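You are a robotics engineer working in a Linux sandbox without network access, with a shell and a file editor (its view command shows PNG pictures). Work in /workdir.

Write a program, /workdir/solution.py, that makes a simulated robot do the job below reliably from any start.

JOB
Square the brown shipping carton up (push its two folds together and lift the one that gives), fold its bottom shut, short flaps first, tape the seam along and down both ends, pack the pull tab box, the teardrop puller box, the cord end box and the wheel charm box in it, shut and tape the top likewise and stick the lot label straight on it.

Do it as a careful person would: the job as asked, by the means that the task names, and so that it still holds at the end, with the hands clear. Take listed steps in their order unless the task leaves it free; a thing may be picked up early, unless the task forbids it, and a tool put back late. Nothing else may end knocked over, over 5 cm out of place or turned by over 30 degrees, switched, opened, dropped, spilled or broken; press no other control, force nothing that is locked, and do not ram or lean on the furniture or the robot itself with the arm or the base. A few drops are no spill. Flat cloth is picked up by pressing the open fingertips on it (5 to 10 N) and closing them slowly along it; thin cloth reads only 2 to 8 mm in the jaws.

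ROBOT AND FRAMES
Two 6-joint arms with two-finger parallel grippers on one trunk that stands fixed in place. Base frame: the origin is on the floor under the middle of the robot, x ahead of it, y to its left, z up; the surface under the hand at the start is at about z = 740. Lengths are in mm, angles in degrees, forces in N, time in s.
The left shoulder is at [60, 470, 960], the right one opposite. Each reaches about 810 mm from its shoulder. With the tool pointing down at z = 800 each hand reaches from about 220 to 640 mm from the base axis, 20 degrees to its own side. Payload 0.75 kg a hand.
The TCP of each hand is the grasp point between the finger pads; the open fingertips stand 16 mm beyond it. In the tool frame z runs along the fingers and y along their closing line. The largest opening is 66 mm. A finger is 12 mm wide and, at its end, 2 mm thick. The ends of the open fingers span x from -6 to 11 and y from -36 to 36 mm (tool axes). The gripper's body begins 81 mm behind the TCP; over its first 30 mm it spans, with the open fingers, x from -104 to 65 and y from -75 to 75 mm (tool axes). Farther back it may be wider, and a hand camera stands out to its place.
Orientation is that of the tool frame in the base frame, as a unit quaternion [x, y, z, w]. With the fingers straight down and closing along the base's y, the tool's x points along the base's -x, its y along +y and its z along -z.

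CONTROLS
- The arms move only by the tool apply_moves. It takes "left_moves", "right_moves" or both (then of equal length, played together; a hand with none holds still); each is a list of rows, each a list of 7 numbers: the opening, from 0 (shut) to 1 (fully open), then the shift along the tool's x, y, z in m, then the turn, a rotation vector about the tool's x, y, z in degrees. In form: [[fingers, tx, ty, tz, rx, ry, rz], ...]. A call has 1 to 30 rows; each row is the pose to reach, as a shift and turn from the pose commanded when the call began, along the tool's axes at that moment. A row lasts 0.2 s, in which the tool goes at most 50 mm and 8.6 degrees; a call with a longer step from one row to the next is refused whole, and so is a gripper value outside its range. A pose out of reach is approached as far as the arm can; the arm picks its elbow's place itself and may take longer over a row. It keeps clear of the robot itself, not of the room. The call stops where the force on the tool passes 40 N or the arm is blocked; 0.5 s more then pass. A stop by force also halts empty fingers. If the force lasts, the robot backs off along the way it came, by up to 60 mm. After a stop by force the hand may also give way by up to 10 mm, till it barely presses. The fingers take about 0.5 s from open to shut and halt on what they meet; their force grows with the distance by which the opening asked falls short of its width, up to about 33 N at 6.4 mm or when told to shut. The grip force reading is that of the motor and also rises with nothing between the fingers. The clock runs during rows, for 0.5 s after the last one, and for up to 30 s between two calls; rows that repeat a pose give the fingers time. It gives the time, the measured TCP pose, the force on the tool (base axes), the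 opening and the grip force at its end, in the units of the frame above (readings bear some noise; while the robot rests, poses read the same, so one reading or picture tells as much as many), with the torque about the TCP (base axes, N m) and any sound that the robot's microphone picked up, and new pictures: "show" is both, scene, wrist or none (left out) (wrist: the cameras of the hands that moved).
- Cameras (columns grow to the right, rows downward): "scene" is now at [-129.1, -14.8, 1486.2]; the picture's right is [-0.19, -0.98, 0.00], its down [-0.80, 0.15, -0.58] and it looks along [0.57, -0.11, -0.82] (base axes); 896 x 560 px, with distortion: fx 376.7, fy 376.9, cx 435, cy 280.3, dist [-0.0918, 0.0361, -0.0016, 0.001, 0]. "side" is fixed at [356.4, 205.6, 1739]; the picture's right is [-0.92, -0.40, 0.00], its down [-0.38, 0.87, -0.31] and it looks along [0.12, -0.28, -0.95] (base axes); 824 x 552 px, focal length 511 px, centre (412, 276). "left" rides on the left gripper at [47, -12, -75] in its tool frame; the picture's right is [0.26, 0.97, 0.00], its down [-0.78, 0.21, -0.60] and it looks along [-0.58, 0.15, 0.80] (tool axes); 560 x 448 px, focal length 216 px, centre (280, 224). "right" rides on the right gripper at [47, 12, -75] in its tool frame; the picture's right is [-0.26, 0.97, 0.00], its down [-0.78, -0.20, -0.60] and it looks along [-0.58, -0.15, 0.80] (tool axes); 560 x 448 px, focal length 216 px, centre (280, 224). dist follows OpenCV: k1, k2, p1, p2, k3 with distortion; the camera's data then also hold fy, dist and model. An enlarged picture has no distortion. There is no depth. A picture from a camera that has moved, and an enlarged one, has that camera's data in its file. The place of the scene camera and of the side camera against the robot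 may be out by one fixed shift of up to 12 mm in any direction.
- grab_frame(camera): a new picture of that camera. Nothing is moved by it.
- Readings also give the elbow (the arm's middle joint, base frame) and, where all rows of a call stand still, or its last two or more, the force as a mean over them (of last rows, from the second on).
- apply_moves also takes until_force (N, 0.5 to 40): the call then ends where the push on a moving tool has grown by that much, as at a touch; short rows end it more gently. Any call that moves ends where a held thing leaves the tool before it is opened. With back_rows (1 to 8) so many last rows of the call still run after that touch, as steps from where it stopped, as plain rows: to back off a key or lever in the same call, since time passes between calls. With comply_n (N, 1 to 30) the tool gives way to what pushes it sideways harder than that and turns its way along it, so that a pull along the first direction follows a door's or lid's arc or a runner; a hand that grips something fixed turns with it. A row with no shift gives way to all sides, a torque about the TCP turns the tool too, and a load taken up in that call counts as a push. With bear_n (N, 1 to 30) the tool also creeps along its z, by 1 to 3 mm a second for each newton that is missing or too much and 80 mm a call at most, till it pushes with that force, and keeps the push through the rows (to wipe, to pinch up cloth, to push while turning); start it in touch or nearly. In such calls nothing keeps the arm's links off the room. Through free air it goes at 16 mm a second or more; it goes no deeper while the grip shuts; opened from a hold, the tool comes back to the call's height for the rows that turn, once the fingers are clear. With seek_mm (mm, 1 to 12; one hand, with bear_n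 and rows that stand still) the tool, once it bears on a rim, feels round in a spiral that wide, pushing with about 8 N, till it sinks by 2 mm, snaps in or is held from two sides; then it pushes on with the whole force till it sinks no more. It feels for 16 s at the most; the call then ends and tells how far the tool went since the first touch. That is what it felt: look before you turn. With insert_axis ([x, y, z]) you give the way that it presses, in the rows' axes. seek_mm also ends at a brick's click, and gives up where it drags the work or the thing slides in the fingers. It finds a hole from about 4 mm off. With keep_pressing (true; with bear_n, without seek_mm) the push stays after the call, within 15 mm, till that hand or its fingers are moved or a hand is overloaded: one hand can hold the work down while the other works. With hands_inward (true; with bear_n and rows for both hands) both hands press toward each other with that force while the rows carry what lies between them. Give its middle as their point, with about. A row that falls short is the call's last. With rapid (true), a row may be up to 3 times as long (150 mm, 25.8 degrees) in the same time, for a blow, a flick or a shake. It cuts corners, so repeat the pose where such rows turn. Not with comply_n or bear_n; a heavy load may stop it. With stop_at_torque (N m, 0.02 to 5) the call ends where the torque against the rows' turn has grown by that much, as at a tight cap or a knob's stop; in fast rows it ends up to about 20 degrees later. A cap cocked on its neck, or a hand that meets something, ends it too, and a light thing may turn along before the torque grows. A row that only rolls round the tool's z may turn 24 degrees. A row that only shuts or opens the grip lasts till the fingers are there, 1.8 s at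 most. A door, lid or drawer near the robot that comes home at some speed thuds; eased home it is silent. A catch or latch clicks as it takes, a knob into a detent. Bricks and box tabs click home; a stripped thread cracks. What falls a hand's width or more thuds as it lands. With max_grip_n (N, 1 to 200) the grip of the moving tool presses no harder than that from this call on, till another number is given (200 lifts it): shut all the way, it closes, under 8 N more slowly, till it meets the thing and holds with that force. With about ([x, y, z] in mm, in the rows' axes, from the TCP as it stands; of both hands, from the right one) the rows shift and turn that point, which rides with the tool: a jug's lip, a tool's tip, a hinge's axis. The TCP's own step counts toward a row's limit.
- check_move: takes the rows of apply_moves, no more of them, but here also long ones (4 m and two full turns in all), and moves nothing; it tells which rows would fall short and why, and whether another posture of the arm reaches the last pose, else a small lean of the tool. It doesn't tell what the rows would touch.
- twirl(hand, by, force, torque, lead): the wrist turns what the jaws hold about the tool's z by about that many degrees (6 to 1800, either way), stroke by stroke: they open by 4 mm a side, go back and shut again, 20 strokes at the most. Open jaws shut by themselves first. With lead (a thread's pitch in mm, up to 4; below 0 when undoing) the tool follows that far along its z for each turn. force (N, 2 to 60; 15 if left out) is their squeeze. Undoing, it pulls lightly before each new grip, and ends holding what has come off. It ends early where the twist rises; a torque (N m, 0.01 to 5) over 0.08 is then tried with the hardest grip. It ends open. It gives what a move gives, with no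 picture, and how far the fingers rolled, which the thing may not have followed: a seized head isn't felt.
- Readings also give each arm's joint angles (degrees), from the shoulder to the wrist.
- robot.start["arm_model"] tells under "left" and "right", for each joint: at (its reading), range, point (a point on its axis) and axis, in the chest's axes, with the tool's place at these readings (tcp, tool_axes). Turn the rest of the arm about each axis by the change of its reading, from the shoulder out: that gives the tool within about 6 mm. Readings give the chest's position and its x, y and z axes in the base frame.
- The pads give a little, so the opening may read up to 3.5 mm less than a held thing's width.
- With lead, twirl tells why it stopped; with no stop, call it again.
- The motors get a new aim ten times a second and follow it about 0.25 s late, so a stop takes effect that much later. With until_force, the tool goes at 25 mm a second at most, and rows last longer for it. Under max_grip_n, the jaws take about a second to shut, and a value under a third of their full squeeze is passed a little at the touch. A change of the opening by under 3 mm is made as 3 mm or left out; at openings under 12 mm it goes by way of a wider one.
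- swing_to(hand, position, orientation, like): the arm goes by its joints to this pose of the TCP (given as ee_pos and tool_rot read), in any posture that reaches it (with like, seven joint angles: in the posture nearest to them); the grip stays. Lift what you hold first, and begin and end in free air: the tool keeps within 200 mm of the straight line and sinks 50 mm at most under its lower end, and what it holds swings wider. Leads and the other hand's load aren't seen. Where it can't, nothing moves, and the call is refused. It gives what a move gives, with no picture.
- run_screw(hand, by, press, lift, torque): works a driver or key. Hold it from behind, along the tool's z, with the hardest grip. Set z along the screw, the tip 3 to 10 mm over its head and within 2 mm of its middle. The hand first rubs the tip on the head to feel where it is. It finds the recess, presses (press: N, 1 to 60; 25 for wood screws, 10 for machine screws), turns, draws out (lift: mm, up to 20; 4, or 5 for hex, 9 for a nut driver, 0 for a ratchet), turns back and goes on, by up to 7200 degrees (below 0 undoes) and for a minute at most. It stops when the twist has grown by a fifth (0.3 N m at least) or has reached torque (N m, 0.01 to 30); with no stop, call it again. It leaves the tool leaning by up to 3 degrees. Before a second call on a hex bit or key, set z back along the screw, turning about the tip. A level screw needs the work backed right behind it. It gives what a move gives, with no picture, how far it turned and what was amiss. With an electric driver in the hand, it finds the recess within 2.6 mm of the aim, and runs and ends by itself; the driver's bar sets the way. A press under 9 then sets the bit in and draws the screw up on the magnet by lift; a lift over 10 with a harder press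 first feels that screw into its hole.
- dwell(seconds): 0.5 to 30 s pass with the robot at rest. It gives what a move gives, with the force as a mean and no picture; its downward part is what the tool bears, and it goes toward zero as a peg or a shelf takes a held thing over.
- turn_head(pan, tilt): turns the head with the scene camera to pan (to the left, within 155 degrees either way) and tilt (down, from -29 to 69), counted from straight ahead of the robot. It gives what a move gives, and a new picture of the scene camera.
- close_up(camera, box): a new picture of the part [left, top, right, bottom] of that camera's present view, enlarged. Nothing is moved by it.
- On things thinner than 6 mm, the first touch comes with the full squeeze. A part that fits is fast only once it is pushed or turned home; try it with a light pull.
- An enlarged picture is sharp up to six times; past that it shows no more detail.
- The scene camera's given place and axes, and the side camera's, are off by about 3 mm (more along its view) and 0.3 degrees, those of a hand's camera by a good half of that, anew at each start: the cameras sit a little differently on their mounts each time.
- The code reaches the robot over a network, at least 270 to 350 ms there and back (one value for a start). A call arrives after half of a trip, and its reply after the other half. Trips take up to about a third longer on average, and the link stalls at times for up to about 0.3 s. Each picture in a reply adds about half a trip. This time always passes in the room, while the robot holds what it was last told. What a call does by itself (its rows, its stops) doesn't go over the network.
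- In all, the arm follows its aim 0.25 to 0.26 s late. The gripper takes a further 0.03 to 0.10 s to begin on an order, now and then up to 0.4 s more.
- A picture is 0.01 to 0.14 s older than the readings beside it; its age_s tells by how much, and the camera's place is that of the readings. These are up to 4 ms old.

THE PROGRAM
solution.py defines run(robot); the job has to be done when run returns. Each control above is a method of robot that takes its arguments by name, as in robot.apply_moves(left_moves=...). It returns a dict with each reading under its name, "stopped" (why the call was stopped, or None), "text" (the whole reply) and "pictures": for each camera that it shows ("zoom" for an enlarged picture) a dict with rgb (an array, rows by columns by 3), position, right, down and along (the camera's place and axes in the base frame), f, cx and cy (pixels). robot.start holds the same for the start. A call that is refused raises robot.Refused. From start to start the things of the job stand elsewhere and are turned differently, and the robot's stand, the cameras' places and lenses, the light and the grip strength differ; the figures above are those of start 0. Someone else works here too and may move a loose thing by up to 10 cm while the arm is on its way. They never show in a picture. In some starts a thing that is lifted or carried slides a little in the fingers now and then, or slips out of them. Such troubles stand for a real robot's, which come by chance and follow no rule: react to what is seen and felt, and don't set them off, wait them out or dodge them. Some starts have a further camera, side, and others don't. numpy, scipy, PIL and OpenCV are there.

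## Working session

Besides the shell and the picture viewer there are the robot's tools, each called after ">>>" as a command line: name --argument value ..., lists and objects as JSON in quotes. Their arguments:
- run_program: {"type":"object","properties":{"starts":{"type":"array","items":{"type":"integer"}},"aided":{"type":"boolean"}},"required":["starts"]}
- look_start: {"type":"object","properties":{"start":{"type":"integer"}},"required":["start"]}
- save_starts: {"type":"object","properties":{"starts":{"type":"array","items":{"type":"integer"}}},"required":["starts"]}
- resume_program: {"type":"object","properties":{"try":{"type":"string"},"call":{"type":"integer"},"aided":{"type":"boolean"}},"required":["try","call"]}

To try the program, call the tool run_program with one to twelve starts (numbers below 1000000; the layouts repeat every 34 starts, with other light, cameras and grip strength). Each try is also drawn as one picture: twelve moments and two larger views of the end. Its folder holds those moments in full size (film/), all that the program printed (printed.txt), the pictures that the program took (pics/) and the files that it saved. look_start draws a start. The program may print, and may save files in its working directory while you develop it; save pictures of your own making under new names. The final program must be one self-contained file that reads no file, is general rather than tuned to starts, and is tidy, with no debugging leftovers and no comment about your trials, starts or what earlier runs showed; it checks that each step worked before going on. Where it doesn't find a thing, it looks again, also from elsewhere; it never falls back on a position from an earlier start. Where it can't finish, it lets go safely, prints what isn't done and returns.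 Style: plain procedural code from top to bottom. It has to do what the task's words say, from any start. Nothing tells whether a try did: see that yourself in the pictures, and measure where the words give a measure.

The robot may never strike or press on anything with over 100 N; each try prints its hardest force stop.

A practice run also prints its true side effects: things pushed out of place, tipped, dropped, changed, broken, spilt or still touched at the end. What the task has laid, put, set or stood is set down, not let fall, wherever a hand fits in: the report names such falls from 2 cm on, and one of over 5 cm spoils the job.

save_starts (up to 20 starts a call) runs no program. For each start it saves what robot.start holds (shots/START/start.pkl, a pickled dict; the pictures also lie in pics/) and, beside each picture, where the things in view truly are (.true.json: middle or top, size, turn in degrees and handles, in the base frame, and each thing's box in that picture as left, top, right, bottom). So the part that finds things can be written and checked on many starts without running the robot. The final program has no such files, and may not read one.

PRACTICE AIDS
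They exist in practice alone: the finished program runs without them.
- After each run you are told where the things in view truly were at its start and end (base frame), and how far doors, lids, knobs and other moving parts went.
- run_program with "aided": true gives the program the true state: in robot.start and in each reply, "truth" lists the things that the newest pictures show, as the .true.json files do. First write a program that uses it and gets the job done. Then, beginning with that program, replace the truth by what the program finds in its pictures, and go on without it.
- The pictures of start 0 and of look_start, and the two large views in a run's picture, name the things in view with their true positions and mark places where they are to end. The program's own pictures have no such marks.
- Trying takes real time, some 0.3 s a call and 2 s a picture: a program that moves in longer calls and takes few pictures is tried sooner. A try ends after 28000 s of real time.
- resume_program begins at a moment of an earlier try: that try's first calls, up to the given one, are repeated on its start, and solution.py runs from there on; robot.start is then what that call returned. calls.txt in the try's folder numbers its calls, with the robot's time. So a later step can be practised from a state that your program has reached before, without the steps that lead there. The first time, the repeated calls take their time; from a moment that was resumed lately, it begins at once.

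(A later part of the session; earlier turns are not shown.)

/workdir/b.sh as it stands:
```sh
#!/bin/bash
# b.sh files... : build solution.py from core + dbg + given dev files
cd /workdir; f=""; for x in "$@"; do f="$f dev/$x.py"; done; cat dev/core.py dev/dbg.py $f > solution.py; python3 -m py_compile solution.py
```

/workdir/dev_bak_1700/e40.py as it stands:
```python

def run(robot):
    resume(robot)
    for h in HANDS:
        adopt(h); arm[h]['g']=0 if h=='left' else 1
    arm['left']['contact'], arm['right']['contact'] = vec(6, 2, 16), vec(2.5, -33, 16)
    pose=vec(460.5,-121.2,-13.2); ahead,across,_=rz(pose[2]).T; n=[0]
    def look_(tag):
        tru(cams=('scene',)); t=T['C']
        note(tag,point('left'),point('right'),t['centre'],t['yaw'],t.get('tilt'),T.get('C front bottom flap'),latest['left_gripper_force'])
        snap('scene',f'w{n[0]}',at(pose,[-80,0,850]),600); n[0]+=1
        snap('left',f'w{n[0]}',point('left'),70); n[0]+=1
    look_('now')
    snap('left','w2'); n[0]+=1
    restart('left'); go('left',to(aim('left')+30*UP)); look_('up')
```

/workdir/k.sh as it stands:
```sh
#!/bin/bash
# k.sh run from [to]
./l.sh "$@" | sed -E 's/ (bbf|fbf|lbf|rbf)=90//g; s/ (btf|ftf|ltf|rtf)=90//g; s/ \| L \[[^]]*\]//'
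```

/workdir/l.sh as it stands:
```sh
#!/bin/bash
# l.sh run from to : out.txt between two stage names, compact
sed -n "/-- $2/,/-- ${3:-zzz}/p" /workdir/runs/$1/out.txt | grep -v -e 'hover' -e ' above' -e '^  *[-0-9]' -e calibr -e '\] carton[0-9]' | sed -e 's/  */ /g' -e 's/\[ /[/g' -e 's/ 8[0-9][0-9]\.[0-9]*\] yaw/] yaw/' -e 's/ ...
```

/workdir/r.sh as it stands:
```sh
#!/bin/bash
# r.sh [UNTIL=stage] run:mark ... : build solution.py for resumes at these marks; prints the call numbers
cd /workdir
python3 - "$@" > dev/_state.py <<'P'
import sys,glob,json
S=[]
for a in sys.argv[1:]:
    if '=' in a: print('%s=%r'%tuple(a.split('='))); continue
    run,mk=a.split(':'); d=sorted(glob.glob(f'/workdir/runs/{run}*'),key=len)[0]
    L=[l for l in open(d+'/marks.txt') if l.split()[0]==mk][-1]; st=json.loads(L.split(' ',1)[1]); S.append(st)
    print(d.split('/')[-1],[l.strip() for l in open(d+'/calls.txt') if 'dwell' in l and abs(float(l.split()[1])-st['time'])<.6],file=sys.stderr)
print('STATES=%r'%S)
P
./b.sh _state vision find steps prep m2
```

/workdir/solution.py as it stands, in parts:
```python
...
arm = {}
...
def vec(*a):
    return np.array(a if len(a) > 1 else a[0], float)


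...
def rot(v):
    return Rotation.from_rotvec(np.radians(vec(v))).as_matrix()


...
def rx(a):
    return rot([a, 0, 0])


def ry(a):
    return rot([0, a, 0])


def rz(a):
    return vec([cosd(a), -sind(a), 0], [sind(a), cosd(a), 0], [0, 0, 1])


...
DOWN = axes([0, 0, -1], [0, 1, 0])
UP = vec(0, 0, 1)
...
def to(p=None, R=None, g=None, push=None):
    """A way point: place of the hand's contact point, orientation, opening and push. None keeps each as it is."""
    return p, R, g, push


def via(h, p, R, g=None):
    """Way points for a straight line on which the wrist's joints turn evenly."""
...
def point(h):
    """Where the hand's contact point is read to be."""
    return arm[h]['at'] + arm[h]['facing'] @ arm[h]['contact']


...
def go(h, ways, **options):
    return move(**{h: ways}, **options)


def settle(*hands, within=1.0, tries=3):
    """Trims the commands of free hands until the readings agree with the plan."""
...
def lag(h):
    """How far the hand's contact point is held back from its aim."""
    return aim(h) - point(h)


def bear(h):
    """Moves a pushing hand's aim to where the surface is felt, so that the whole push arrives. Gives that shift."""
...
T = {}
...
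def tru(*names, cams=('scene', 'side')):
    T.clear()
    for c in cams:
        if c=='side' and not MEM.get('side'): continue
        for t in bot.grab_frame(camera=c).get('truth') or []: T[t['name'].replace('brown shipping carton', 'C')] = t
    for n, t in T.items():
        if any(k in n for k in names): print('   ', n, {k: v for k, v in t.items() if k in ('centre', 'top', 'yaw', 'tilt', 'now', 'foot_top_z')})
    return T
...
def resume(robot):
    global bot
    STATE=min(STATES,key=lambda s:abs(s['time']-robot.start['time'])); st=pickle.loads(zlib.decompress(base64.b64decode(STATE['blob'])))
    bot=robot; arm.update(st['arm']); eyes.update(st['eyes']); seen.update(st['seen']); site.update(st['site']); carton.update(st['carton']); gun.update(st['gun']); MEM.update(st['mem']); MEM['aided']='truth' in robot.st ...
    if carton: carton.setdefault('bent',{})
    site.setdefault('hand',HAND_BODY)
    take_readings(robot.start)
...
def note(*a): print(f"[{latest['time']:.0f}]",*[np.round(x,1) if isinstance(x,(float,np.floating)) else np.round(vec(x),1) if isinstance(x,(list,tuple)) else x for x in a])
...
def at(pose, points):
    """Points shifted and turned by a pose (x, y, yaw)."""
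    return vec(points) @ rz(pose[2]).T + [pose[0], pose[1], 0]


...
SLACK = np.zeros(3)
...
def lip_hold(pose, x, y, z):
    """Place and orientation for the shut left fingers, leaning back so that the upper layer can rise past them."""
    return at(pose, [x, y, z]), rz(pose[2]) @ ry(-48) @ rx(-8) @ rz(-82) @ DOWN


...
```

```bash
cd /workdir; CUT=130 ./k.sh 090_start47 stand gunb | head -30; grep -h 'tilt [2-9]' runs/0{88,90}_start*/out.txt -c | tr '\n' ' '; grep -B8 'carton was moved' runs/090_start4[027]/out.txt | cut -c1-150 | grep 'carton[0-9]'; cat dev/vision.py | sed -n 1,175p
```

```text
[456] -- stand
Trying again, as the carton was moved.
[507] -- shortb
creased t=525 d [-0.2 -2.9] yaw 0.6 rbf=15 R [0.4 -0.7 -0.2] 
pushed t=538 d [-1.9 -1.3] yaw 0.2 rbf=99 R [-2.9 -2.6 -7.6] 
[551] straddle [-2.1 -0.3 -3.3]
straddled t=552 d [-4.3 -4.] yaw 1.0 rbf=150 R [0.6 1.1 1.9] 
left pushed t=559 d [6.8 -5.9] yaw 0.5 lbf=89 rbf=113 R [5.3 -0.6 1.6] 
shorts t=562 d [6.6 -6.1] yaw 0.3 lbf=89 rbf=87 R [0.4 -0.1 0.8] 
near 48 t=575 d [-1.9 4.2] yaw -0.5 btf=2 fbf=45 lbf=89 rbf=87 R [-1.6 1.3 1.2] 
near 76 t=583 d [1.8 2.2] yaw 0.0 fbf=73 lbf=89 rbf=88 R [1.9 1. 2.3] 
near off t=586 d [1.5 2.7] yaw -0.0 fbf=72 lbf=89 rbf=88 R [-1.1 -0.6 -0.8] 
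near t=589 d [3.6 1.2] yaw 0.0 tilt 1 R [-1.3 -0.5 -0.5] 
far t=604 d [-1.5 -0.2] yaw -2.6 tilt 1 bbf=70 R [1.5 1. 2.1] 
lifted t=607 d [-2.7 0.7] yaw -3.2 tilt 1 bbf=70 fbf=82 rbf=89 R [-0.2 0.7 1.3] 
both t=610 d [-2.6 0.4] yaw -3.1 tilt 1 bbf=70 fbf=82 rbf=89 R [-0.3 0.7 1. ] 
out t=614 d [-4.5 0.5] yaw -3.7 tilt 1 bbf=68 fbf=64 lbf=89 rbf=89 R [-1.7 -0.8 -2. ] 
shut t=617 d [-2.3 -3.5] yaw -3.2 tilt 3 ftf=2 R [-1.6 -0.8 -1.2] 
[617] gapes 99.8 100.0
[621] -- gunb
3 3 2 7 5 0 0 3 1 2 0 17 1 4 2 3 4 5 5 4 1 10 1 20 runs/090_start40/out.txt-[460] carton05 [ 453.6 -228.9  -25.4   88.4] share 0.61
runs/090_start40/out.txt-[464] carton06 [ 454.2 -228.1  -25.4   87.7] share 0.65
runs/090_start40/out.txt-[473] carton07 [ 447.9 -238.9  -25.6   92.3] share 0.50
runs/090_start42/out.txt-[596] carton04 [ 467.4 -176.2  -20.2   86.6] share 0.49
runs/090_start42/out.txt-[601] carton05 [ 476.  -152.9  -20.4   76.9] share 0.50
runs/090_start42/out.txt-[610] carton06 [ 482.5 -134.4  -20.3   68.2] share 0.64
runs/090_start47/out.txt-[452] carton04 [ 478.8 -102.8   -1.3   88.5] share 0.63
runs/090_start47/out.txt-[456] carton05 [ 478.9 -103.    -1.3   88.6] share 0.63
runs/090_start47/out.txt-[466] carton06 [ 478.7 -116.9   -0.9   92.2] share 0.56


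# ---------------------------------------------------------------- pictures

eyes = {}


def mount_eye(camera, picture):
    """Notes a camera's lens and its place: on its hand, or in the base frame for the scene camera."""
    p, R = arm[camera]['read'] if camera in arm else (np.zeros(3), np.eye(3))
    eyes[camera] = dict(camera=camera, position=R.T @ (vec(picture['position']) - p), f=picture['f'],
                        axes=R.T @ np.column_stack([picture[k] for k in ('right', 'down', 'along')]),
                        centre=vec(picture['cx'], picture['cy']), size=vec(picture['rgb'].shape[1::-1]))


def project(view, points):
    local = (vec(points) - view['position']) @ view['axes']
    return local[:, :2] / np.maximum(local[:, 2:], 20) * view['f'] + view['centre']


def sample(view, image, points):
    """What an image of this view holds where these points show."""
    columns, rows = np.clip(project(view, points).astype(int), 0, vec(image.shape[::-1]).astype(int) - 1).T
    return image[rows, columns]


def cast(view, pixels, z):
    """Where the lines of sight through these pixels meet the level z."""
    rays = np.column_stack([(pixels - view['centre']) / view['f'], np.ones(len(pixels))]) @ view['axes'].T
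    return view['position'] + rays * ((z - view['position'][2]) / np.minimum(rays[:, 2], -.01))[:, None]


def look(camera, points, margin=25):
    """An enlarged picture round these points (margin in mm), with its hues and the camera's true pose."""
    view = dict(eyes[camera])
    if camera in arm:
        p, R = arm[camera]['at'], arm[camera]['facing']
        view.update(position=p + R @ view['position'], axes=R @ view['axes'])
    pixels = project(view, points)
    margin *= view['f'] / np.linalg.norm(np.mean(points, 0) - view['position'])
    box = np.r_[np.clip(pixels.min(0) - margin, 0, view['size'] - 40), np.clip(pixels.max(0) + margin, 40, view['size'])]
    return develop(view, bot.close_up(camera=camera, box=[int(v) for v in box])['pictures']['zoom'])


def develop(view, picture):
    rgb = cv2.GaussianBlur(picture['rgb'].astype(np.float32), (0, 0), 1) + 4
    r, g, b = np.moveaxis(rgb, 2, 0)
    view.update(f=picture['f'], centre=vec(picture['cx'], picture['cy']), red=np.log(r / g), warm=np.log(g / b),
                light=rgb.mean(2), brown=r - b, white=np.log(b))
    view['rgb'] = picture['rgb']  # dbg
    return view


def hue(view, name):
    """The pixels that show card (taped or not), or one of the plain colours."""
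    red, warm, light = view['red'], view['warm'], view['light']
    return {'card': (red > .04) & (red < .6) & (warm > .2) & (red < warm + .05) & (light > 35),
            'orange': (red > .2) & (warm > .62) & (red < warm - .2),
            'yellow': (red > -.08) & (red < .27) & (warm > .72),
            'green': (red < -.4) & (warm > .2),
            'red': (red > .55) & (warm < .5),
            'pink': (red > .2) & (red > warm + .1) & (light > 22),
            'grey': (np.abs(red + .07) < .1) & (np.abs(warm - .07) < .13) & (light > 60)}[name]


def morph(mask, how, size):
    return cv2.morphologyEx(mask.astype(np.uint8), how, cv2.getStructuringElement(cv2.MORPH_ELLIPSE, (int(size) | 1,) * 2)) > 0


def block(xs, ys, zs):
    return vec([(x, y, z) for x in xs for y in ys for z in zs])


def disc(x, y, radius, zs):
    return vec([(x + radius * cosd(a), y + radius * sind(a), z) for a in range(0, 360, 15) for z in zs])


def at(pose, points):
    """Points shifted and turned by a pose (x, y, yaw)."""
    return vec(points) @ rz(pose[2]).T + [pose[0], pose[1], 0]


def placed(pose, parts):
    return [at(pose, part) for part in parts]


def cover(view, parts):
    """The pixels that these convex parts would cover."""
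    mask = np.zeros(view['light'].shape, np.uint8)
    for part in parts:
        cv2.fillConvexPoly(mask, cv2.convexHull(np.clip(project(view, part), -5000, 5000).astype(np.int32)), 1)
    return mask > 0


def outlines(mask, least=150):
    """The outlines of a mask's patches, largest first."""
    tidy = morph(morph(mask, cv2.MORPH_OPEN, 3), cv2.MORPH_CLOSE, 5)
    found = cv2.findContours(tidy.astype(np.uint8), cv2.RETR_EXTERNAL, cv2.CHAIN_APPROX_NONE)[0]
    return [c[:, 0] for c in sorted(found, key=cv2.contourArea, reverse=True) if cv2.contourArea(c) > least]


def patches(view, mask, z):
    """The mask's patches as rectangles on the level z: (x, y, yaw of the long side, length, width)."""
    found = []
    for line in outlines(mask):
        centre, sides, yaw = cv2.minAreaRect(cast(view, line + .5, z)[:, :2].astype(np.float32))
        found.append(vec(*centre, yaw + 90 * (sides[0] < sides[1]), max(sides), min(sides)))
    return found


def rim(view, mask, parts):
    """Edge pixels of the mask's patches that lie mostly on these parts, without those next to the dark robot."""
    expected = cover(view, parts)
    found = [np.zeros((0, 2), int)]
    if (mask & expected).sum() > 200:
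        hidden = morph(~mask & (view['light'] < .62 * np.median(view['light'][mask & expected])), cv2.MORPH_OPEN, 13)
        hidden = morph(hidden, cv2.MORPH_DILATE, 11)
        hidden[:3], hidden[-3:], hidden[:, :3], hidden[:, -3:] = True, True, True, True
        for line in outlines(mask):
            patch = cv2.fillPoly(np.zeros(mask.shape, np.uint8), [line], 1) > 0
            if (patch & expected).sum() > .35 * min(patch.sum(), expected.sum()):
                found.append(line[~hidden[line[:, 1], line[:, 0]]])
    return np.vstack(found)[::4] + .5


def gaps(view, edge, parts):
    """How far (about in mm) each edge pixel lies outside the silhouette of these convex parts."""
    each = []
    for part in parts:
        pixels = project(view, part)
        hull = pixels[cv2.convexHull(pixels.astype(np.float32), returnPoints=False)[:, 0]]
        normal = (np.roll(hull, -1, 0) - hull)[:, ::-1] * [1, -1]
        normal /= np.linalg.norm(normal, axis=1, keepdims=True) + 1e-9
        each.append((edge @ normal.T - (hull * normal).sum(1)).max(1))
    return (np.min(each, 0) + .5) * np.linalg.norm(parts[0][0] - view['position']) / view['f']


def fit(misses, guess, spread, scales=(20, 12, 12, 8, 6, 4, 3, 2, 2, 1.5, 1, 1, 1, 1)):
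    """Least squares that heeds outliers less and less, and stays within about spread of the guess."""
    x, spread = vec(guess), vec(spread)
    for scale in scales:
        r = misses(x)
        J = np.column_stack([(misses(x + d) - r) * 1000 for d in np.eye(len(x)) / 1000])
        weight = .12 / (scale ** 2 + r ** 2)
        x = x - np.linalg.solve(J.T @ (J * weight[:, None]) + np.diag(spread ** -2), J.T @ (weight * r) + (x - guess) / spread ** 2)
    return x


def overhead(view, image, pose, z, radius, scale):
    """The image as seen from above on the level z: a square round the pose, with its columns along the pose's x."""
    lens = vec([view['f'], 0, view['centre'][0] - .5], [0, view['f'], view['centre'][1] - .5], [0, 0, 1])
    plane = np.column_stack([scale * rz(pose[2])[:, :2], at(pose, [-radius, -radius, z]) - view['position']])
    return cv2.warpPerspective(image.astype(np.float32), lens @ view['axes'].T @ plane, (int(2 * radius / scale) + 1,) * 2,
                               flags=cv2.INTER_LINEAR | cv2.WARP_INVERSE_MAP, borderMode=cv2.BORDER_REPLICATE)


def bright_rectangle(view, image, size, z, near, reach, scale, yaws):
    """The pose within reach at which a level rectangle is brighter than its surroundings on all four sides, and how clearly."""
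    soft = cv2.GaussianBlur(image.astype(np.float32), (0, 0), max(scale, 1) * view['f'] / np.linalg.norm(vec(*near[:2], z) - view['position']))
    a, b = np.round(vec(size) / 2 / scale).astype(int)
    rim_width = max(a, b) + 2
    radius = reach + rim_width * scale
    best = None, -1
    for yaw in yaws:
        dy, dx = np.gradient(overhead(view, soft, (*near[:2], yaw), z, radius, scale), scale)
        steep = np.hypot(dx, dy) + .02 / scale
        ends, sides = cv2.blur(dx / steep, (1, 2 * b - 3)), cv2.blur(dy / steep, (2 * a - 3, 1))
        edges = vec([np.roll(ends, a, 1), -np.roll(ends, -a, 1), np.roll(sides, b, 0), -np.roll(sides, -b, 0)])
        score = (edges.min(0) + edges.mean(0) / 2)[rim_width:-rim_width, rim_width:-rim_width] / 1.5
        j, i = np.unravel_index(score.argmax(), score.shape)
        if score[j, i] > best[1]:
            best = vec(*at((*near[:2], yaw), [i * scale - reach, j * scale - reach, 0])[:2], yaw), score[j, i]
    return best
```

```bash
cd /workdir; cat dev/t23.py; python3 dev/t23.py 090 2>&1 | cut -c1-220 | head -40; cat dev/e40.py
```

```text
import re,glob,sys,numpy as np
num=lambda s:[float(x) for x in re.findall(r'-?\d+\.?\d*',s)]
for d in sorted(sum([glob.glob(f'/workdir/runs/{r}_start*') for r in sys.argv[1:]],[])):
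    try: o=open(d+'/out.txt').read(); L=open(d+'/log.txt').read().split('\n')
    except: continue
    lip=re.findall(r'\] lip (\d+\.\d) \S+ (\S+)',o); seat=re.findall(r'\] seat (\S+)',o)
    if not lip: continue
    pr=[l for l in L if 'hold_lip' in l and 'leave' not in l][-1]; lv=[l for l in L if 'leave_lip' in l and 'hold_lip' not in l][:2]
    if len(lv)<2: continue
    g=lambda l,k:num(re.search(k+r'\[([^]]*)\]',l).group(1))
    p=np.array(g(pr,' l '))+g(pr,' e'); t=re.findall(r'rest true \(\[(.*?)\], (\S+),',o)
    c=num(t[-1][0]) if t else [0,0]; a=np.radians(float(t[-1][1])) if t else 0; q=np.array(g(lv[0],' l '))-c[:3] if t else p*0
    print(d[-11:],'lip',lip[-1][1],'seat',seat[-1],'ahead %.1f y %.0f'%(q[0]*np.cos(a)+q[1]*np.sin(a),-q[0]*np.sin(a)+q[1]*np.cos(a)),'e',g(pr,' e'),'F',g(pr,' F'),'q',g(pr,' q')[2:],'| up',g(lv[0],' e')[2],'back %.0f'%np.linalg.norm(g(lv[1],' e')))
090_start34 lip 3.1 seat -0.6 ahead -94.0 y 0 e [1.6, -3.9, 0.4] F [3.0, -7.0, 7.0] q [81.0, -90.0, 17.0, 33.0] | up -2.8 back 9
090_start35 lip 2.7 seat 0.1 ahead -121.7 y 42 e [1.3, -5.2, 0.8] F [1.0, -2.0, 11.0] q [87.0, -93.0, 23.0, 43.0] | up -4.1 back 3
090_start36 lip 2.9 seat 0.0 ahead -119.6 y 44 e [2.6, -3.0, 0.8] F [3.0, -6.0, 9.0] q [81.0, -88.0, 18.0, 32.0] | up -2.2 back 10
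090_start39 lip 3.0 seat 0.3 ahead -122.8 y 49 e [0.5, -2.0, -0.4] F [3.0, -11.0, 9.0] q [71.0, -67.0, 37.0, 28.0] | up -2.3 back 16
090_start40 lip 3.2 seat -0.1 ahead -118.7 y 24 e [0.8, -1.3, -0.3] F [3.0, -13.0, 10.0] q [51.0, -52.0, 33.0, 0.0] | up 1.3 back 1
090_start41 lip 3.0 seat 0.2 ahead -120.5 y 49 e [0.3, -4.0, 0.2] F [-1.0, 0.0, 15.0] q [65.0, -63.0, 36.0, 21.0] | up -1.6 back 3
090_start42 lip 3.6 seat 0.1 ahead -118.3 y 52 e [2.0, -2.6, 0.6] F [-1.0, -0.0, 14.0] q [57.0, -57.0, 36.0, 11.0] | up -4.7 back 17
090_start44 lip 3.3 seat 0.0 ahead -120.8 y 47 e [2.5, -1.1, 0.2] F [3.0, -9.0, 12.0] q [60.0, -59.0, 41.0, 20.0] | up 0.8 back 1
090_start46 lip 3.1 seat 0.2 ahead 22.3 y -81 e [0.8, -3.1, 0.7] F [4.0, -9.0, 6.0] q [77.0, -79.0, 22.0, 27.0] | up -3.0 back 16
090_start47 lip 3.2 seat -0.1 ahead -119.5 y 28 e [1.4, -0.6, 0.3] F [-1.0, -0.0, 18.0] q [62.0, -58.0, 48.0, 27.0] | up -0.3 back 1
090_start48 lip 2.9 seat -3.0 ahead -128.7 y 16 e [3.5, -0.1, 1.3] F [1.0, -1.0, 13.0] q [57.0, -57.0, 43.0, 19.0] | up -0.0 back 1
090_start49 lip 2.6 seat -0.1 ahead -120.6 y 46 e [0.6, -2.3, -0.3] F [1.0, -6.0, 15.0] q [61.0, -59.0, 45.0, 24.0] | up -1.2 back 1
def look_tip(n):
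    tru(cams=('scene',)); f=T.get('C front bottom flap',{}); c=T.get('C',{}); note(n,'flap',str(f.get('now')),str(f.get('centre')),'C',str(c.get('centre')),str(c.get('tilt')),'tip',point('left'),'lag',lag('left'),'w',arm['left']['width'])
    a=arm['left']; snap('left',n,a['read'][0]+a['read'][1]@TIP,70)
def begin(robot):
    resume(robot)
    for h in HANDS: arm[h]['g']=latest[h+'_gripper_width']/66
    arm['left']['contact'], arm['right']['contact'] = vec(6, 2, 16), vec(2.5, -33, 16)
    restart('left'); restart('right'); go('right',to(push=-3*UP))
```

```bash
cd /workdir; for s in 46 47; do echo == $s; grep -n 'square_carton' runs/090_start$s/log.txt | grep -v drag_flat | head -34 | sed -E 's/square_carton:[0-9]+ //; s/ r\[[^]]*\]//g; s/ q\[[^]]*\]//g; s/ +/ /g' | cut -c1-170; done
```

```text
== 46
90:310 l [376 -38 850] e[-0.3 0.4 1.6] F[-5 9 3] w0.0 | r [325 -369 847] e[2 0.7 -0.2] F[-7 -1 1] w66.0
91:312 hold_lip:1968 l [371 -63 762] e[-0.7 0.3 1.6] F[-3 9 7] w0.0
92:314 hold_lip:1969 l [371 -63 750] e[0 -1.3 1.9] F[-4 10 7] w0.0
93:315 hold_lip:1970 feel:330 l [371 -63 742] e[-0.1 -1.3 1.5] F[-4 9 7] w0.0
94:316 hold_lip:1970 feel:330 l [371 -63 734] e[0.8 -3.8 9.1] F[-4 9 9] w0.0
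95:317 hold_lip:1970 feel:330 l [371 -63 726] e[2.2 -6.9 16.9] F[-9 17 21] w0.0
96:318 hold_lip:1970 feel:341 l [371 -63 743] e[1.4 -5.7 -0 ] F[6 -11 -3] w0.0
97:321 hold_lip:1973 l [365 -77 749] e[-0.2 0.4 0.8] F[-4 10 6] w0.0
98:323 hold_lip:1975 l [378 -84 746] e[-1.2 -1.2 2 ] F[-6 12 5] w0.0
99:324 hold_lip:1977 feel:330 l [381 -85 739] e[-1.2 -3.9 7.2] F[-6 10 10] w0.0
100:326 hold_lip:1977 feel:341 l [379 -84 745] e[0.8 -4.3 0.8] F[2 -7 2] w0.0
101:327 hold_lip:1981 l [379 -84 745] e[0.8 -3.1 0.7] F[4 -9 6] w0.0
102:330 r [328 -362 765] e[-0.7 -0.4 -1.5] F[1 0 3] w66.0
103:331 r [328 -362 750] e[-0.7 0 -0.4] F[0 -1 4] w66.0
104:332 feel:330 r [328 -362 747] e[-1.6 0.2 -0.5] F[-1 -0 4] w66.0
105:333 feel:330 r [328 -362 744] e[-2.7 0.1 -0.9] F[-4 0 4] w66.0
106:334 feel:330 r [328 -362 740] e[-2.8 -0.1 0.7] F[-14 -4 14] w66.0
107:335 feel:341 r [328 -362 741] e[-2.8 -0 0 ] F[-8 -2 14] w66.0
108:337 r [335 -348 744] e[-1.4 -1.3 -0.3] F[-10 -6 5] w66.0
109:341 sweep:2045 r [353 -315 827] e[0.3 -2 -0.3] F[-1 -2 -10] w66.0
110:350 sweep:2045 r [423 -180 874] e[0.9 -0.1 2.2] F[-9 -7 3] w66.0
111:354 r [446 -137 846] e[-3.7 -2.9 -8.2] F[-8 -6 4] w66.0
112:358 sweep:2045 r [423 -180 874] e[-0.4 0.8 -0.2] F[11 8 -6] w66.0
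113:362 sweep:2045 r [380 -263 871] e[0.3 0.4 -0.5] F[10 6 -5] w66.0
114:369 sweep:2045 r [424 -181 874] e[0.7 1.3 0.2] F[-8 -6 3] w66.0
115:374 r [447 -138 846] e[-3.4 -3.2 -7.8] F[-8 -5 5] w66.0
116:377 sweep:2045 r [424 -181 874] e[-0.2 1 0.2] F[10 8 -6] w66.0
117:381 sweep:2045 r [381 -264 871] e[-1.6 0.8 -0.5] F[10 6 -4] w66.0
118:386 leave_tube:2008 r [453 -128 919] e[-1.8 1.1 1.1] F[-10 -8 -2] w66.0
119:388 leave_tube:2009 r [453 -128 898] e[-1.7 0.7 -1 ] F[-4 -2 8] w65.2
120:391 leave_tube:2011 leave_lip:1993 l [381 -85 757] e[0.8 0.8 -3 ] F[8 -15 -15] w0.0
121:394 leave_tube:2011 leave_lip:1994 l [368 -78 767] e[14.1 7.7 -2.9] F[12 -16 -15] w15.6
122:397 leave_tube:2012 l [376 -34 773] e[-0.5 0.7 -0.7] F[6 -12 -9] w16.0
124:405 rest:819 l [350 -16 1000] e[-0.2 0.7 0.5] F[5 -11 -2] w29.2 | r [436 -144 1001] e[0.2 0 1.5] F[1 0 -7] w66.0
== 47
109:352 l [339 -38 850] e[-0.3 0.2 0.9] F[-4 12 3] w0.0 | r [429 -386 847] e[0.2 0.5 1.5] F[10 -0 -2] w65.7
110:354 hold_lip:1968 l [344 -64 762] e[-1.6 -1.5 1.8] F[-3 13 5] w0.0
111:356 hold_lip:1969 l [344 -64 750] e[-1 -2.2 0.8] F[-4 13 6] w0.0
112:357 hold_lip:1970 feel:330 l [344 -64 742] e[-1.4 -2.5 -0.1] F[-4 14 6] w0.0
113:358 hold_lip:1970 feel:330 l [344 -64 734] e[-1.1 -3.7 7.8] F[-8 16 13] w0.0
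114:359 hold_lip:1970 feel:341 l [344 -64 742] e[-1 -3.8 -0.1] F[-1 3 7] w0.0
115:362 hold_lip:1973 l [344 -79 748] e[-0.5 -0.2 0.6] F[-4 17 6] w0.0
116:364 hold_lip:1975 l [359 -79 745] e[-1.7 -1.9 0.9] F[-6 16 6] w0.0
117:366 hold_lip:1977 feel:330 l [362 -79 738] e[-3.2 -5.1 7.2] F[-7 15 9] w0.0
118:367 hold_lip:1977 feel:330 l [365 -79 730] e[-3.6 -9.6 14.6] F[-7 16 15] w0.0
119:368 hold_lip:1977 feel:341 l [360 -79 744] e[1.1 -6.2 0.8] F[4 -16 4] w0.0
120:369 hold_lip:1981 l [360 -79 744] e[1.4 -0.6 0.3] F[-1 -0 18] w0.0
121:372 r [432 -380 765] e[-0.5 -0.5 0.2] F[2 -1 4] w65.7
122:373 r [432 -380 750] e[0.2 1.2 0 ] F[2 0 5] w65.7
123:374 feel:330 r [432 -380 744] e[-2 1 -0.6] F[-4 0 5] w65.7
124:375 feel:330 r [432 -380 739] e[-2 1 1.7] F[-12 -1 11] w65.3
125:377 feel:341 r [432 -380 740] e[-1.9 1 0 ] F[-6 -1 12] w65.3
126:379 r [433 -365 743] e[1 -1.3 0.4] F[-2 -5 -5] w66.0
127:382 sweep:2045 r [434 -327 827] e[2 -3.2 1.7] F[0 -3 -7] w66.0
128:392 sweep:2045 r [439 -175 874] e[1.3 2 2.1] F[-9 -7 1] w65.8
129:396 r [441 -127 845] e[-3.3 -4.4 -11.4] F[-8 -6 3] w65.7
130:400 sweep:2045 r [439 -175 874] e[0.2 -1.8 1.5] F[12 6 -4] w65.7
131:404 sweep:2045 r [436 -268 871] e[0.1 0.1 0.4] F[12 5 -3] w65.7
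132:411 sweep:2045 r [442 -176 874] e[0.1 3.2 2.4] F[-9 -6 2] w65.7
133:415 r [444 -127 845] e[-4.6 -4.1 -12.4] F[-7 -5 3] w65.7
134:419 sweep:2045 r [442 -176 874] e[0.5 -0.8 0.6] F[12 8 -4] w65.7
135:423 sweep:2045 r [439 -269 871] e[-0 -0.9 0.3] F[11 5 -4] w65.7
136:429 leave_tube:2008 r [447 -115 918] e[-3.2 1.4 -0.3] F[-11 -8 -3] w65.7
137:431 leave_tube:2009 r [447 -115 897] e[-1.6 0.5 -1.6] F[-2 -1 10] w64.9
138:434 leave_tube:2011 leave_lip:1993 l [362 -78 756] e[1.4 0.9 -0.3] F[7 -18 -10] w0.0
139:437 leave_tube:2011 leave_lip:1994 l [348 -78 766] e[0.5 1.1 -0.8] F[7 -19 -11] w16.0
140:440 leave_tube:2012 l [335 -18 900] e[-0.7 -0.2 0.1] F[5 -15 -5] w16.0
141:444 leave_tube:2014 r [443 -330 975] e[-0.3 0.2 0.3] F[10 3 -1] w65.7
142:446 leave_tube:2015 rest:819 l [335 -18 1000] e[-0.8 0.4 -1.2] F[1 -1 -7] w16.0
```

```bash
cd /workdir; cat > dev/e41.py <<'E'
def tube_true():
    tru(cams=('scene',)); t=T['C']; return vec(t['centre'][0],t['centre'][1],t['yaw']+90), t
def trial(name,Q,F,x=-112,y=25,g=0,contact=(6,2,16),slide=0):
    a=arm['left']; a['contact']=vec(contact)
    pose,t0=tube_true(); R=rz(pose[2])@Q@DOWN; ahead,across,_=rz(pose[2]).T
    go('left',[to(at(pose,[x-12,y,768]),R,g),to(),to(at(pose,[x,y,753]))],step=15,turn=5); settle('left')
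    go('left',[to(at(pose,[x,y,745])),to(push=-3*UP),to()],step=3); z3=point('left')[2]
    bear('left')
    go('left',[to(push=-F*UP+slide*across),to(),to(),to()]); zF=point('left')[2]; f=a['force'].copy(); p=point('left')
    go('left',[to(p,push=SLACK),to(),to(p+15*UP),to(),to()],step=5)
    pose,t=tube_true(); fl=T.get('C front bottom flap',{})
    locked=t.get('tilt',0)>.8 or abs(fl.get('now',0))>1.5
    note(name,'F',F,'z',z3,zF,'force',f,'lag',lag('left'),'tilt',t.get('tilt'),'flap',str(fl.get('now')),'LOCKED'*int(locked))
    if locked:
        for dz in (30,50,70,90):
            go('left',[to(p+dz*UP-.3*dz*ahead),to()],step=5); pose,t=tube_true(); note('   up',dz,t.get('tilt'),str(T.get('C front bottom flap',{}).get('now')))
            if t.get('tilt',0)<.8: break
    return locked
def run(robot):
    resume(robot)
    pose,t=tube_true()
    arm['left']['contact']=vec(6,2,16)
    go('left',via('left',*lip_hold(pose,-150,60,880),0)+[to(*lip_hold(pose,-135,25,780))])
    try:
        for name,Q in (('V0',ry(-48)@rx(-8)@rz(-82)),('V1',ry(-48)@rz(-90)),('V3',ry(-36)@rx(-8)@rz(-82)),('V4',ry(-58)@rx(-8)@rz(-82))):
            for F in (7,10,13,16,20):
                if trial(name,Q,F): break
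    except Trouble as e: note('TROUBLE',str(e))
E
./r.sh 090_start47:stand; cat dev/e41.py >> solution.py; cat l.sh
```

```text
#!/bin/bash
# l.sh run from to : out.txt between two stage names, compact
sed -n "/-- $2/,/-- ${3:-zzz}/p" /workdir/runs/$1/out.txt | grep -v -e 'hover' -e ' above' -e '^  *[-0-9]' -e calibr -e '\] carton[0-9]' | sed -e 's/  */ /g' -e 's/\[ /[/g' -e 's/ 8[0-9][0-9]\.[0-9]*\] yaw/] yaw/' -e 's/ 7[0-9][0-9]\.[0-9]*\] yaw/] yaw/' -e 's/ tilt 0//' -e 's/ [lr]w=[89][0-9]//g' -e 's/; the commanded.*//' -e 's/(the readings.*//' | cut -c1-${CUT:-170}090_start47 ['286 456.3 s dwell']
```

>>> resume_program --try "090_start47" --call 286 --aided true

```text
start 47: the program ran to its end; ended at 580 s after 79 calls; force stops 0; side effects: lot carton back bottom is still touched; picture: runs/093_start47/film.png
truly, at the start (base frame, mm): pull tab box middle [385.0, 95.0, 757.0], turned -46.0 degrees; brown shipping carton inside top [430.0, -90.0, 818.0], turned -90.0 degrees; teardrop puller box middle [341.0, 233.0, 757.0], turned 49.0 degrees; cord end box middle [520.0, 128.0, 757.0], turned 124.0 degrees; wheel charm box middle [510.0, 220.0, 757.0], turned 2.0 degrees; lot label middle [654.0, 165.0, 815.0], turned -90.0 degrees; brown shipping carton left bottom flap middle [390.0, -55.0, 748.0], turned to 0.0 degrees (shut 90.0, open 0.0); brown shipping carton front bottom flap middle [386.0, -90.0, 742.0], turned to 0.0 degrees (shut 90.0, open 0.0); brown shipping carton left wall middle [470.0, -55.0, 748.0], turned to 2.0 degrees (shut 90.0, open 0.0); brown shipping carton back bottom flap middle [386.0, -240.0, 751.0], turned to 0.0 degrees (shut 90.0, open 0.0); brown shipping carton back wall middle [470.0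, -240.0, 751.0], turned to 178.0 degrees (shut 90.0, open 0.0); brown shipping carton left top flap middle [550.0, -55.0, 748.0], turned to 0.0 degrees (shut 90.0, open 0.0); brown shipping carton front top flap middle [554.0, -90.0, 742.0], turned to 0.0 degrees (shut 90.0, open 0.0); brown shipping carton back top flap middle [554.0, -240.0, 751.0], turned to 0.0 degrees (shut 90.0, open 0.0)
truly, at the end (base frame, mm): brown shipping carton middle [347.0, -70.0, 772.0], turned -104.0 degrees; pull tab box middle [386.0, 408.0, 757.0], turned -90.0 degrees; brown shipping carton inside top [329.0, -66.0, 856.0], turned -104.0 degrees; teardrop puller box middle [309.0, 291.0, 757.0], turned 91.0 degrees; cord end box middle [309.0, 410.0, 757.0], turned 91.0 degrees; wheel charm box middle [387.0, 292.0, 757.0], turned -90.0 degrees; lot label middle [654.0, 165.0, 815.0], turned -90.0 degrees; brown shipping carton front bottom flap middle [269.0, -51.0, 793.0], turned to -0.0 degrees (shut 90.0, open 0.0); brown shipping carton back bottom flap middle [303.0, -77.0, 942.0], turned to -1.2 degrees (shut 90.0, open 0.0); brown shipping carton left bottom flap middle [316.0, 44.0, 866.0], turned to -0.1 degrees (shut 90.0, open 0.0); brown shipping carton right bottom flap middle [263.0, -173.0, 866.0], turned to -0.0 degrees (shut 90.0, open 0.0); brown shipping carton back wall middle [381.0, -96.0, 919.0], turned to 96.7 degrees (shut 90.0, open 0.0); brown shipping carton left wall middle [391.0, 26.0, 846.0], turned to 83.3 degrees (shut 90.0, open 0.0); brown shipping carton right wall middle [338.0, -192.0, 845.0], turned to 83.3 degrees (shut 90.0, open 0.0); brown shipping carton front top flap middle [426.0, -89.0, 751.0], turned to 1.1 degrees (shut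 90.0, open 0.0); brown shipping carton left top flap middle [466.0, 7.0, 825.0], turned to 0.0 degrees (shut 90.0, open 0.0)
truly, parts that move: brown shipping carton left bottom flap turns from 90 (shut) to 0 (open) degrees: 0 at the start, -0.1 to 0.1 on the way, -0.1 at the end; brown shipping carton front bottom flap turns from 90 (shut) to 0 (open) degrees: 0 at the start, -2.5 to 0.9 on the way, -0 at the end; brown shipping carton left wall turns from 90 (shut) to 0 (open) degrees: 2 at the start, 2 to 134.5 on the way, 83.3 at the end; brown shipping carton back bottom flap turns from 90 (shut) to 0 (open) degrees: 0 at the start, -1.2 to 0 on the way, -1.2 at the end; brown shipping carton back wall turns from 90 (shut) to 0 (open) degrees: 178 at the start, 45.5 to 178 on the way, 96.7 at the end; brown shipping carton left top flap turns from 90 (shut) to 0 (open) degrees: 0 at the start, 0 to 0 on the way, 0 at the end; brown shipping carton front top flap turns from 90 (shut) to 0 (open) degrees: 0 at the start, 0 to 1.3 on the way, 1.1 at the end; brown shipping carton back top flap turns from 90 (shut) to 0 (open) degrees: 0 at the start, 0 to 0 on the way, 0 at the end
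```

```bash
cd /workdir; cut -c1-200 runs/093_start47/out.txt
```

```text
[478] V0 F 7 z 744.7 744.4 force [ 3.1 -0.7 13.3] lag [-1.3 -2.   1.4] tilt 0 flap -0.0 
[492] V0 F 10 z 744.6 744.2 force [ 1.4 -2.8 17.7] lag [-0.8 -1.5  0.2] tilt 0 flap -0.0 
[503] V0 F 13 z 744.6 744.1 force [ 5.4 -4.5 22.7] lag [-0.9  0.2  1.1] tilt 0 flap -0.0 
[517] V0 F 16 z 744.8 744.0 force [ 5.  -1.3 25. ] lag [-1.4 -0.6 -0.3] tilt 0 flap -0.0 
[531] V0 F 20 z 745.0 743.7 force [ 8.3 -7.4 30.2] lag [-0.4 -1.5  1.6] tilt 0 flap -0.0 
   !! limit left [355.1 -84.8 762.2] [ 75.1  67.   47.9 -53.9  62.2   9.5]
   !! limit left [355.1 -84.8 759.6] [ 75.1  67.4  47.7 -54.   62.1   9.7]
   !! limit left [355.1 -84.8 754.2] [ 75.1  68.1  47.3 -54.1  61.9  10. ]
   !! limit left [355.4 -85.  753.5] [ 75.1  68.3  47.1 -54.1  61.9   9.9]
[542] V1 F 7 z 744.2 743.5 force [ 2.1 -0.7 15.3] lag [-1.6 -1.6  1.8] tilt 3 flap 0.8 LOCKED
[544]    up 30 7 0.8
[547]    up 50 12 0.8
[550]    up 70 17 0.6
[552]    up 90 20 -2.5
[564] V3 F 7 z 744.3 743.9 force [ 1.5 -1.3 12.4] lag [-0.8 -1.1  1.7] tilt 1 flap -0.0 LOCKED
[567]    up 30 5 -0.0
[570]    up 50 10 -0.0
[572]    up 70 15 -0.0
[575]    up 90 21 -0.0
   >> left hand out of reach, approached as far as the arm can: row 3 (row 3: the arm would meet the robot's body; short by 7.0 mm and 1.0 degrees)
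[580] TROUBLE a pose was out of reach
```

```bash
cd /workdir; cat > dev/e41.py <<'E'
def tube_true():
    tru(cams=('scene',)); t=T['C']; return vec(t['centre'][0],t['centre'][1],t['yaw']+90), t
def lifted(p):
    go('left',[to(p,push=SLACK),to(),to(p+20*UP),to(),to()],step=5)
    pose,t=tube_true(); return t.get('tilt',0)>.8
def trial(name,Q,F,x=-112,y=45,g=0,contact=(6,2,16)):
    a=arm['left']; a['contact']=vec(contact)
    pose,t0=tube_true(); R=rz(pose[2])@Q@DOWN
    go('left',[to(at(pose,[x-12,y,768]),R,g),to(),to(at(pose,[x,y,753]))],step=15,turn=5); settle('left')
    go('left',[to(at(pose,[x,y,745])),to(push=-3*UP),to()],step=3); z3=point('left')[2]
    bear('left')
    go('left',[to(push=-F*UP),to(),to(),to()]); zF=point('left')[2]; p=point('left'); inc=np.degrees(np.arcsin(a['facing'][2,0]))
    locked=lifted(p)
    note(name,'F',F,'z',z3,zF,'incl',inc,'LOCKED'*int(locked))
    return locked,p,R,pose
def unlock(name,p,R,pose):
    ahead,across,_=rz(pose[2]).T
    go('left',[to(p+UP),to()],step=5)
    if name=='roll-': ways=[to(R=rot(-22*ahead)@R,push=-2*UP)]
    if name=='roll+': ways=[to(R=rot(22*ahead)@R,push=-2*UP)]
    if name=='flat': ways=[to(R=rot(-16*across)@R,push=-2*UP)]
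    if name=='steep': ways=[to(R=rot(22*across)@R,push=-2*UP)]
    if name=='twist': ways=[to(R=rz(-20)@R,push=-2*UP)]
    if name=='spin-': ways=[to(R=R@rz(-35),push=-2*UP)]
    if name=='spin+': ways=[to(R=R@rz(35),push=-2*UP)]
    go('left',ways+[to(),to()],turn=4)
    still=lifted(point('left')); note('   unlock',name,'no' if still else 'FREE')
    return not still
def run(robot):
    resume(robot)
    pose,t=tube_true()
    arm['left']['contact']=vec(6,2,16)
    go('left',via('left',*lip_hold(pose,-150,60,880),0)+[to(*lip_hold(pose,-135,45,780))])
    S=['spin+','steep','roll-','flat','spin-','roll+','twist']
    try:
        for name,Q in [(f'rz{z}',ry(-48)@rz(z)) for z in (-90,-90,-85,-80,-75,-95,-100,-70,-60)]+[(f'lean{l}',ry(-l)@rz(-90)) for l in (36,56,42)]:
            locked,p,R,pose=trial(name,Q,9)
            if locked:
                for s in S:
                    if unlock(s,p,R,pose): break
                else: break
                S=S[1:]+S[:1]
    except Trouble as e: note('TROUBLE',str(e))
E
./r.sh 090_start47:stand; cat dev/e41.py >> solution.py
```

```text
090_start47 ['286 456.3 s dwell']
```

>>> resume_program --try "090_start47" --call 286 --aided true

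```text
start 47: the program ran to its end; ended at 584 s after 72 calls; force stops 0; side effects: lot carton front bottom is still touched; picture: runs/094_start47/film.png
truly, at the start (base frame, mm): pull tab box middle [385.0, 95.0, 757.0], turned -46.0 degrees; brown shipping carton inside top [430.0, -90.0, 818.0], turned -90.0 degrees; teardrop puller box middle [341.0, 233.0, 757.0], turned 49.0 degrees; cord end box middle [520.0, 128.0, 757.0], turned 124.0 degrees; wheel charm box middle [510.0, 220.0, 757.0], turned 2.0 degrees; lot label middle [654.0, 165.0, 815.0], turned -90.0 degrees; brown shipping carton left bottom flap middle [390.0, -55.0, 748.0], turned to 0.0 degrees (shut 90.0, open 0.0); brown shipping carton front bottom flap middle [386.0, -90.0, 742.0], turned to 0.0 degrees (shut 90.0, open 0.0); brown shipping carton left wall middle [470.0, -55.0, 748.0], turned to 2.0 degrees (shut 90.0, open 0.0); brown shipping carton back bottom flap middle [386.0, -240.0, 751.0], turned to 0.0 degrees (shut 90.0, open 0.0); brown shipping carton back wall middle [470.0, -240.0, 751.0], turned to 178.0 degrees (shut 90.0, open 0.0); brown shipping carton left top flap middle [550.0, -55.0, 748.0], turned to 0.0 degrees (shut 90.0, open 0.0); brown shipping carton front top flap middle [554.0, -90.0, 742.0], turned to 0.0 degrees (shut 90.0, open 0.0); brown shipping carton back top flap middle [554.0, -240.0, 751.0], turned to 0.0 degrees (shut 90.0, open 0.0)
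truly, at the end (base frame, mm): brown shipping carton middle [490.0, -102.0, 746.0], turned -94.0 degrees; pull tab box middle [386.0, 408.0, 757.0], turned -90.0 degrees; teardrop puller box middle [309.0, 291.0, 757.0], turned 91.0 degrees; cord end box middle [309.0, 410.0, 757.0], turned 91.0 degrees; wheel charm box middle [387.0, 292.0, 757.0], turned -90.0 degrees; lot label middle [654.0, 165.0, 815.0], turned -90.0 degrees; brown shipping carton front bottom flap middle [406.0, -96.0, 746.0], turned to -0.1 degrees (shut 90.0, open 0.0); brown shipping carton left bottom flap middle [417.0, -1.0, 826.0], turned to -0.1 degrees (shut 90.0, open 0.0); brown shipping carton left wall middle [496.0, -7.0, 826.0], turned to 79.6 degrees (shut 90.0, open 0.0); brown shipping carton back bottom flap middle [404.0, -129.0, 896.0], turned to -0.0 degrees (shut 90.0, open 0.0); brown shipping carton right bottom flap middle [401.0, -224.0, 816.0], turned to -0.0 degrees (shut 90.0, open 0.0); brown shipping carton back wall middle [487.0, -135.0, 896.0], turned to 100.4 degrees (shut 90.0, open 0.0); brown shipping carton front top flap middle [573.0, -108.0, 747.0], turned to 1.1 degrees (shut 90.0, open 0.0); brown shipping carton right wall middle [480.0, -230.0, 816.0], turned to 79.6 degrees (shut 90.0, open 0.0); brown shipping carton left top flap middle [576.0, -13.0, 826.0], turned to 0.0 degrees (shut 90.0, open 0.0); brown shipping carton right top flap middle [560.0, -236.0, 816.0], turned to -0.0 degrees (shut 90.0, open 0.0)
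truly, parts that move: brown shipping carton left bottom flap turns from 90 (shut) to 0 (open) degrees: 0 at the start, -0.1 to 0 on the way, -0.1 at the end; brown shipping carton front bottom flap turns from 90 (shut) to 0 (open) degrees: 0 at the start, -0.1 to 0.7 on the way, -0.1 at the end; brown shipping carton left wall turns from 90 (shut) to 0 (open) degrees: 2 at the start, 2 to 89.1 on the way, 79.6 at the end; brown shipping carton back bottom flap turns from 90 (shut) to 0 (open) degrees: 0 at the start, 0 to 0 on the way, -0 at the end; brown shipping carton back wall turns from 90 (shut) to 0 (open) degrees: 178 at the start, 90.9 to 178 on the way, 100.4 at the end; brown shipping carton left top flap turns from 90 (shut) to 0 (open) degrees: 0 at the start, 0 to 0 on the way, 0 at the end; brown shipping carton front top flap turns from 90 (shut) to 0 (open) degrees: 0 at the start, 0 to 1.1 on the way, 1.1 at the end; brown shipping carton back top flap turns from 90 (shut) to 0 (open) degrees: 0 at the start, 0 to 0 on the way, 0 at the end
```

```bash
cd /workdir; grep -v limit runs/094_start47/out.txt | cut -c1-200
```

```text
[478] rz-90 F 9 z 744.4 744.0 incl -2.6 
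[487] rz-90 F 9 z 744.2 743.8 incl -2.3 LOCKED
[496]    unlock spin+ FREE
[508] rz-85 F 9 z 744.3 743.9 incl -5.8 LOCKED
[516]    unlock steep no
[525]    unlock roll- FREE
[538] rz-80 F 9 z 744.6 744.3 incl -9.5 
[547] rz-75 F 9 z 745.1 744.6 incl -13.1 
[560] rz-95 F 9 z 744.5 744.0 incl 0.8 
[570] rz-100 F 9 z 744.9 744.0 incl 4.8 LOCKED
[577]    unlock roll- no
   >> left hand out of reach, approached as far as the arm can: row 7 (row 7: the arm would meet the robot's body; short by 2.0 mm and 4.0 degrees)
   >> the left forearm leant on something, up to 13 N
   >> the left forearm leant on something, up to 11 N
[584] TROUBLE a pose was out of reach
```

```bash
cd /workdir; python3 - <<'E'
s=open('dev/e41.py').read()
s=s[:s.index('def unlock')]+'''
def run(robot):
    resume(robot)
    pose,t=tube_true()
    arm['left']['contact']=vec(6,2,16)
    go('left',via('left',*lip_hold(pose,-150,60,880),0)+[to(*lip_hold(pose,-135,45,780))])
    try:
        for k,z in enumerate((-88,-90,-86,-92,-88,-90,-86,-97,-88,-90,-86,-92,-88,-90,-86,-99)):
            locked,p,R,pose=trial(f'rz{z}',ry(-48)@rx(-4)@rz(z-4),9,y=55)
            if locked:
                for spin in ((30,55,80,-40) if k%2 else (15,30,55,80,-40)):
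                    go('left',[to(p+UP),to()],step=5)
                    go('left',[to(R=R@rz(spin),push=-2*UP),to(),to()],turn=6)
                    still=lifted(point('left')); note('   spin',spin,'no' if still else 'FREE')
                    if not still: break
                else: break
    except Trouble as e: note('TROUBLE',str(e))
'''
open('dev/e41.py','w').write(s)
E
./r.sh 090_start47:stand; cat dev/e41.py >> solution.py
```

```text
090_start47 ['286 456.3 s dwell']
```

>>> resume_program --try "090_start47" --call 286 --aided true

```text
start 47: the program ran to its end; ended at 739 s after 168 calls; force stops 0; side effects: none; picture: runs/095_start47/film.png
truly, at the start (base frame, mm): pull tab box middle [385.0, 95.0, 757.0], turned -46.0 degrees; brown shipping carton inside top [430.0, -90.0, 818.0], turned -90.0 degrees; teardrop puller box middle [341.0, 233.0, 757.0], turned 49.0 degrees; cord end box middle [520.0, 128.0, 757.0], turned 124.0 degrees; wheel charm box middle [510.0, 220.0, 757.0], turned 2.0 degrees; lot label middle [654.0, 165.0, 815.0], turned -90.0 degrees; brown shipping carton left bottom flap middle [390.0, -55.0, 748.0], turned to 0.0 degrees (shut 90.0, open 0.0); brown shipping carton front bottom flap middle [386.0, -90.0, 742.0], turned to 0.0 degrees (shut 90.0, open 0.0); brown shipping carton left wall middle [470.0, -55.0, 748.0], turned to 2.0 degrees (shut 90.0, open 0.0); brown shipping carton back bottom flap middle [386.0, -240.0, 751.0], turned to 0.0 degrees (shut 90.0, open 0.0); brown shipping carton back wall middle [470.0, -240.0, 751.0], turned to 178.0 degrees (shut 90.0, open 0.0); brown shipping carton left top flap middle [550.0, -55.0, 748.0], turned to 0.0 degrees (shut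 90.0, open 0.0); brown shipping carton front top flap middle [554.0, -90.0, 742.0], turned to 0.0 degrees (shut 90.0, open 0.0); brown shipping carton back top flap middle [554.0, -240.0, 751.0], turned to 0.0 degrees (shut 90.0, open 0.0)
truly, at the end (base frame, mm): brown shipping carton middle [408.0, -159.0, 742.0], turned -146.0 degrees; pull tab box middle [386.0, 408.0, 757.0], turned -90.0 degrees; teardrop puller box middle [309.0, 291.0, 757.0], turned 91.0 degrees; cord end box middle [309.0, 410.0, 757.0], turned 91.0 degrees; wheel charm box middle [387.0, 292.0, 757.0], turned -90.0 degrees; lot label middle [654.0, 165.0, 815.0], turned -90.0 degrees; brown shipping carton front bottom flap middle [361.0, -89.0, 742.0], turned to -0.0 degrees (shut 90.0, open 0.0); brown shipping carton left bottom flap middle [442.0, -39.0, 817.0], turned to -0.1 degrees (shut 90.0, open 0.0); brown shipping carton back top flap middle [428.0, -247.0, 892.0], turned to 0.0 degrees (shut 90.0, open 0.0); brown shipping carton left wall middle [487.0, -105.0, 817.0], turned to 77.2 degrees (shut 90.0, open 0.0); brown shipping carton back bottom flap middle [333.0, -108.0, 892.0], turned to 0.0 degrees (shut 90.0, open 0.0); brown shipping carton right bottom flap middle [257.0, -165.0, 816.0], turned to -0.0 degrees (shut 90.0, open 0.0); brown shipping carton back wall middle [381.0, -177.0, 892.0], turned to 102.8 degrees (shut 90.0, open 0.0); brown shipping carton left top flap middle [532.0, -171.0, 817.0], turned to 0.0 degrees (shut 90.0, open 0.0); brown shipping carton front top flap middle [455.0, -228.0, 743.0], turned to 1.2 degrees (shut 90.0, open 0.0); brown shipping carton right top flap middle [347.0, -297.0, 816.0], turned to -0.0 degrees (shut 90.0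, open 0.0)
truly, parts that move: brown shipping carton left bottom flap turns from 90 (shut) to 0 (open) degrees: 0 at the start, -0.1 to 0 on the way, -0.1 at the end; brown shipping carton front bottom flap turns from 90 (shut) to 0 (open) degrees: 0 at the start, -0.1 to 1.2 on the way, -0 at the end; brown shipping carton left wall turns from 90 (shut) to 0 (open) degrees: 2 at the start, 2 to 89.1 on the way, 77.2 at the end; brown shipping carton back bottom flap turns from 90 (shut) to 0 (open) degrees: 0 at the start, 0 to 0 on the way, 0 at the end; brown shipping carton back wall turns from 90 (shut) to 0 (open) degrees: 178 at the start, 90.9 to 178 on the way, 102.8 at the end; brown shipping carton left top flap turns from 90 (shut) to 0 (open) degrees: 0 at the start, 0 to 0 on the way, 0 at the end; brown shipping carton front top flap turns from 90 (shut) to 0 (open) degrees: 0 at the start, 0 to 1.2 on the way, 1.2 at the end; brown shipping carton back top flap turns from 90 (shut) to 0 (open) degrees: 0 at the start, 0 to 0 on the way, 0 at the end
```

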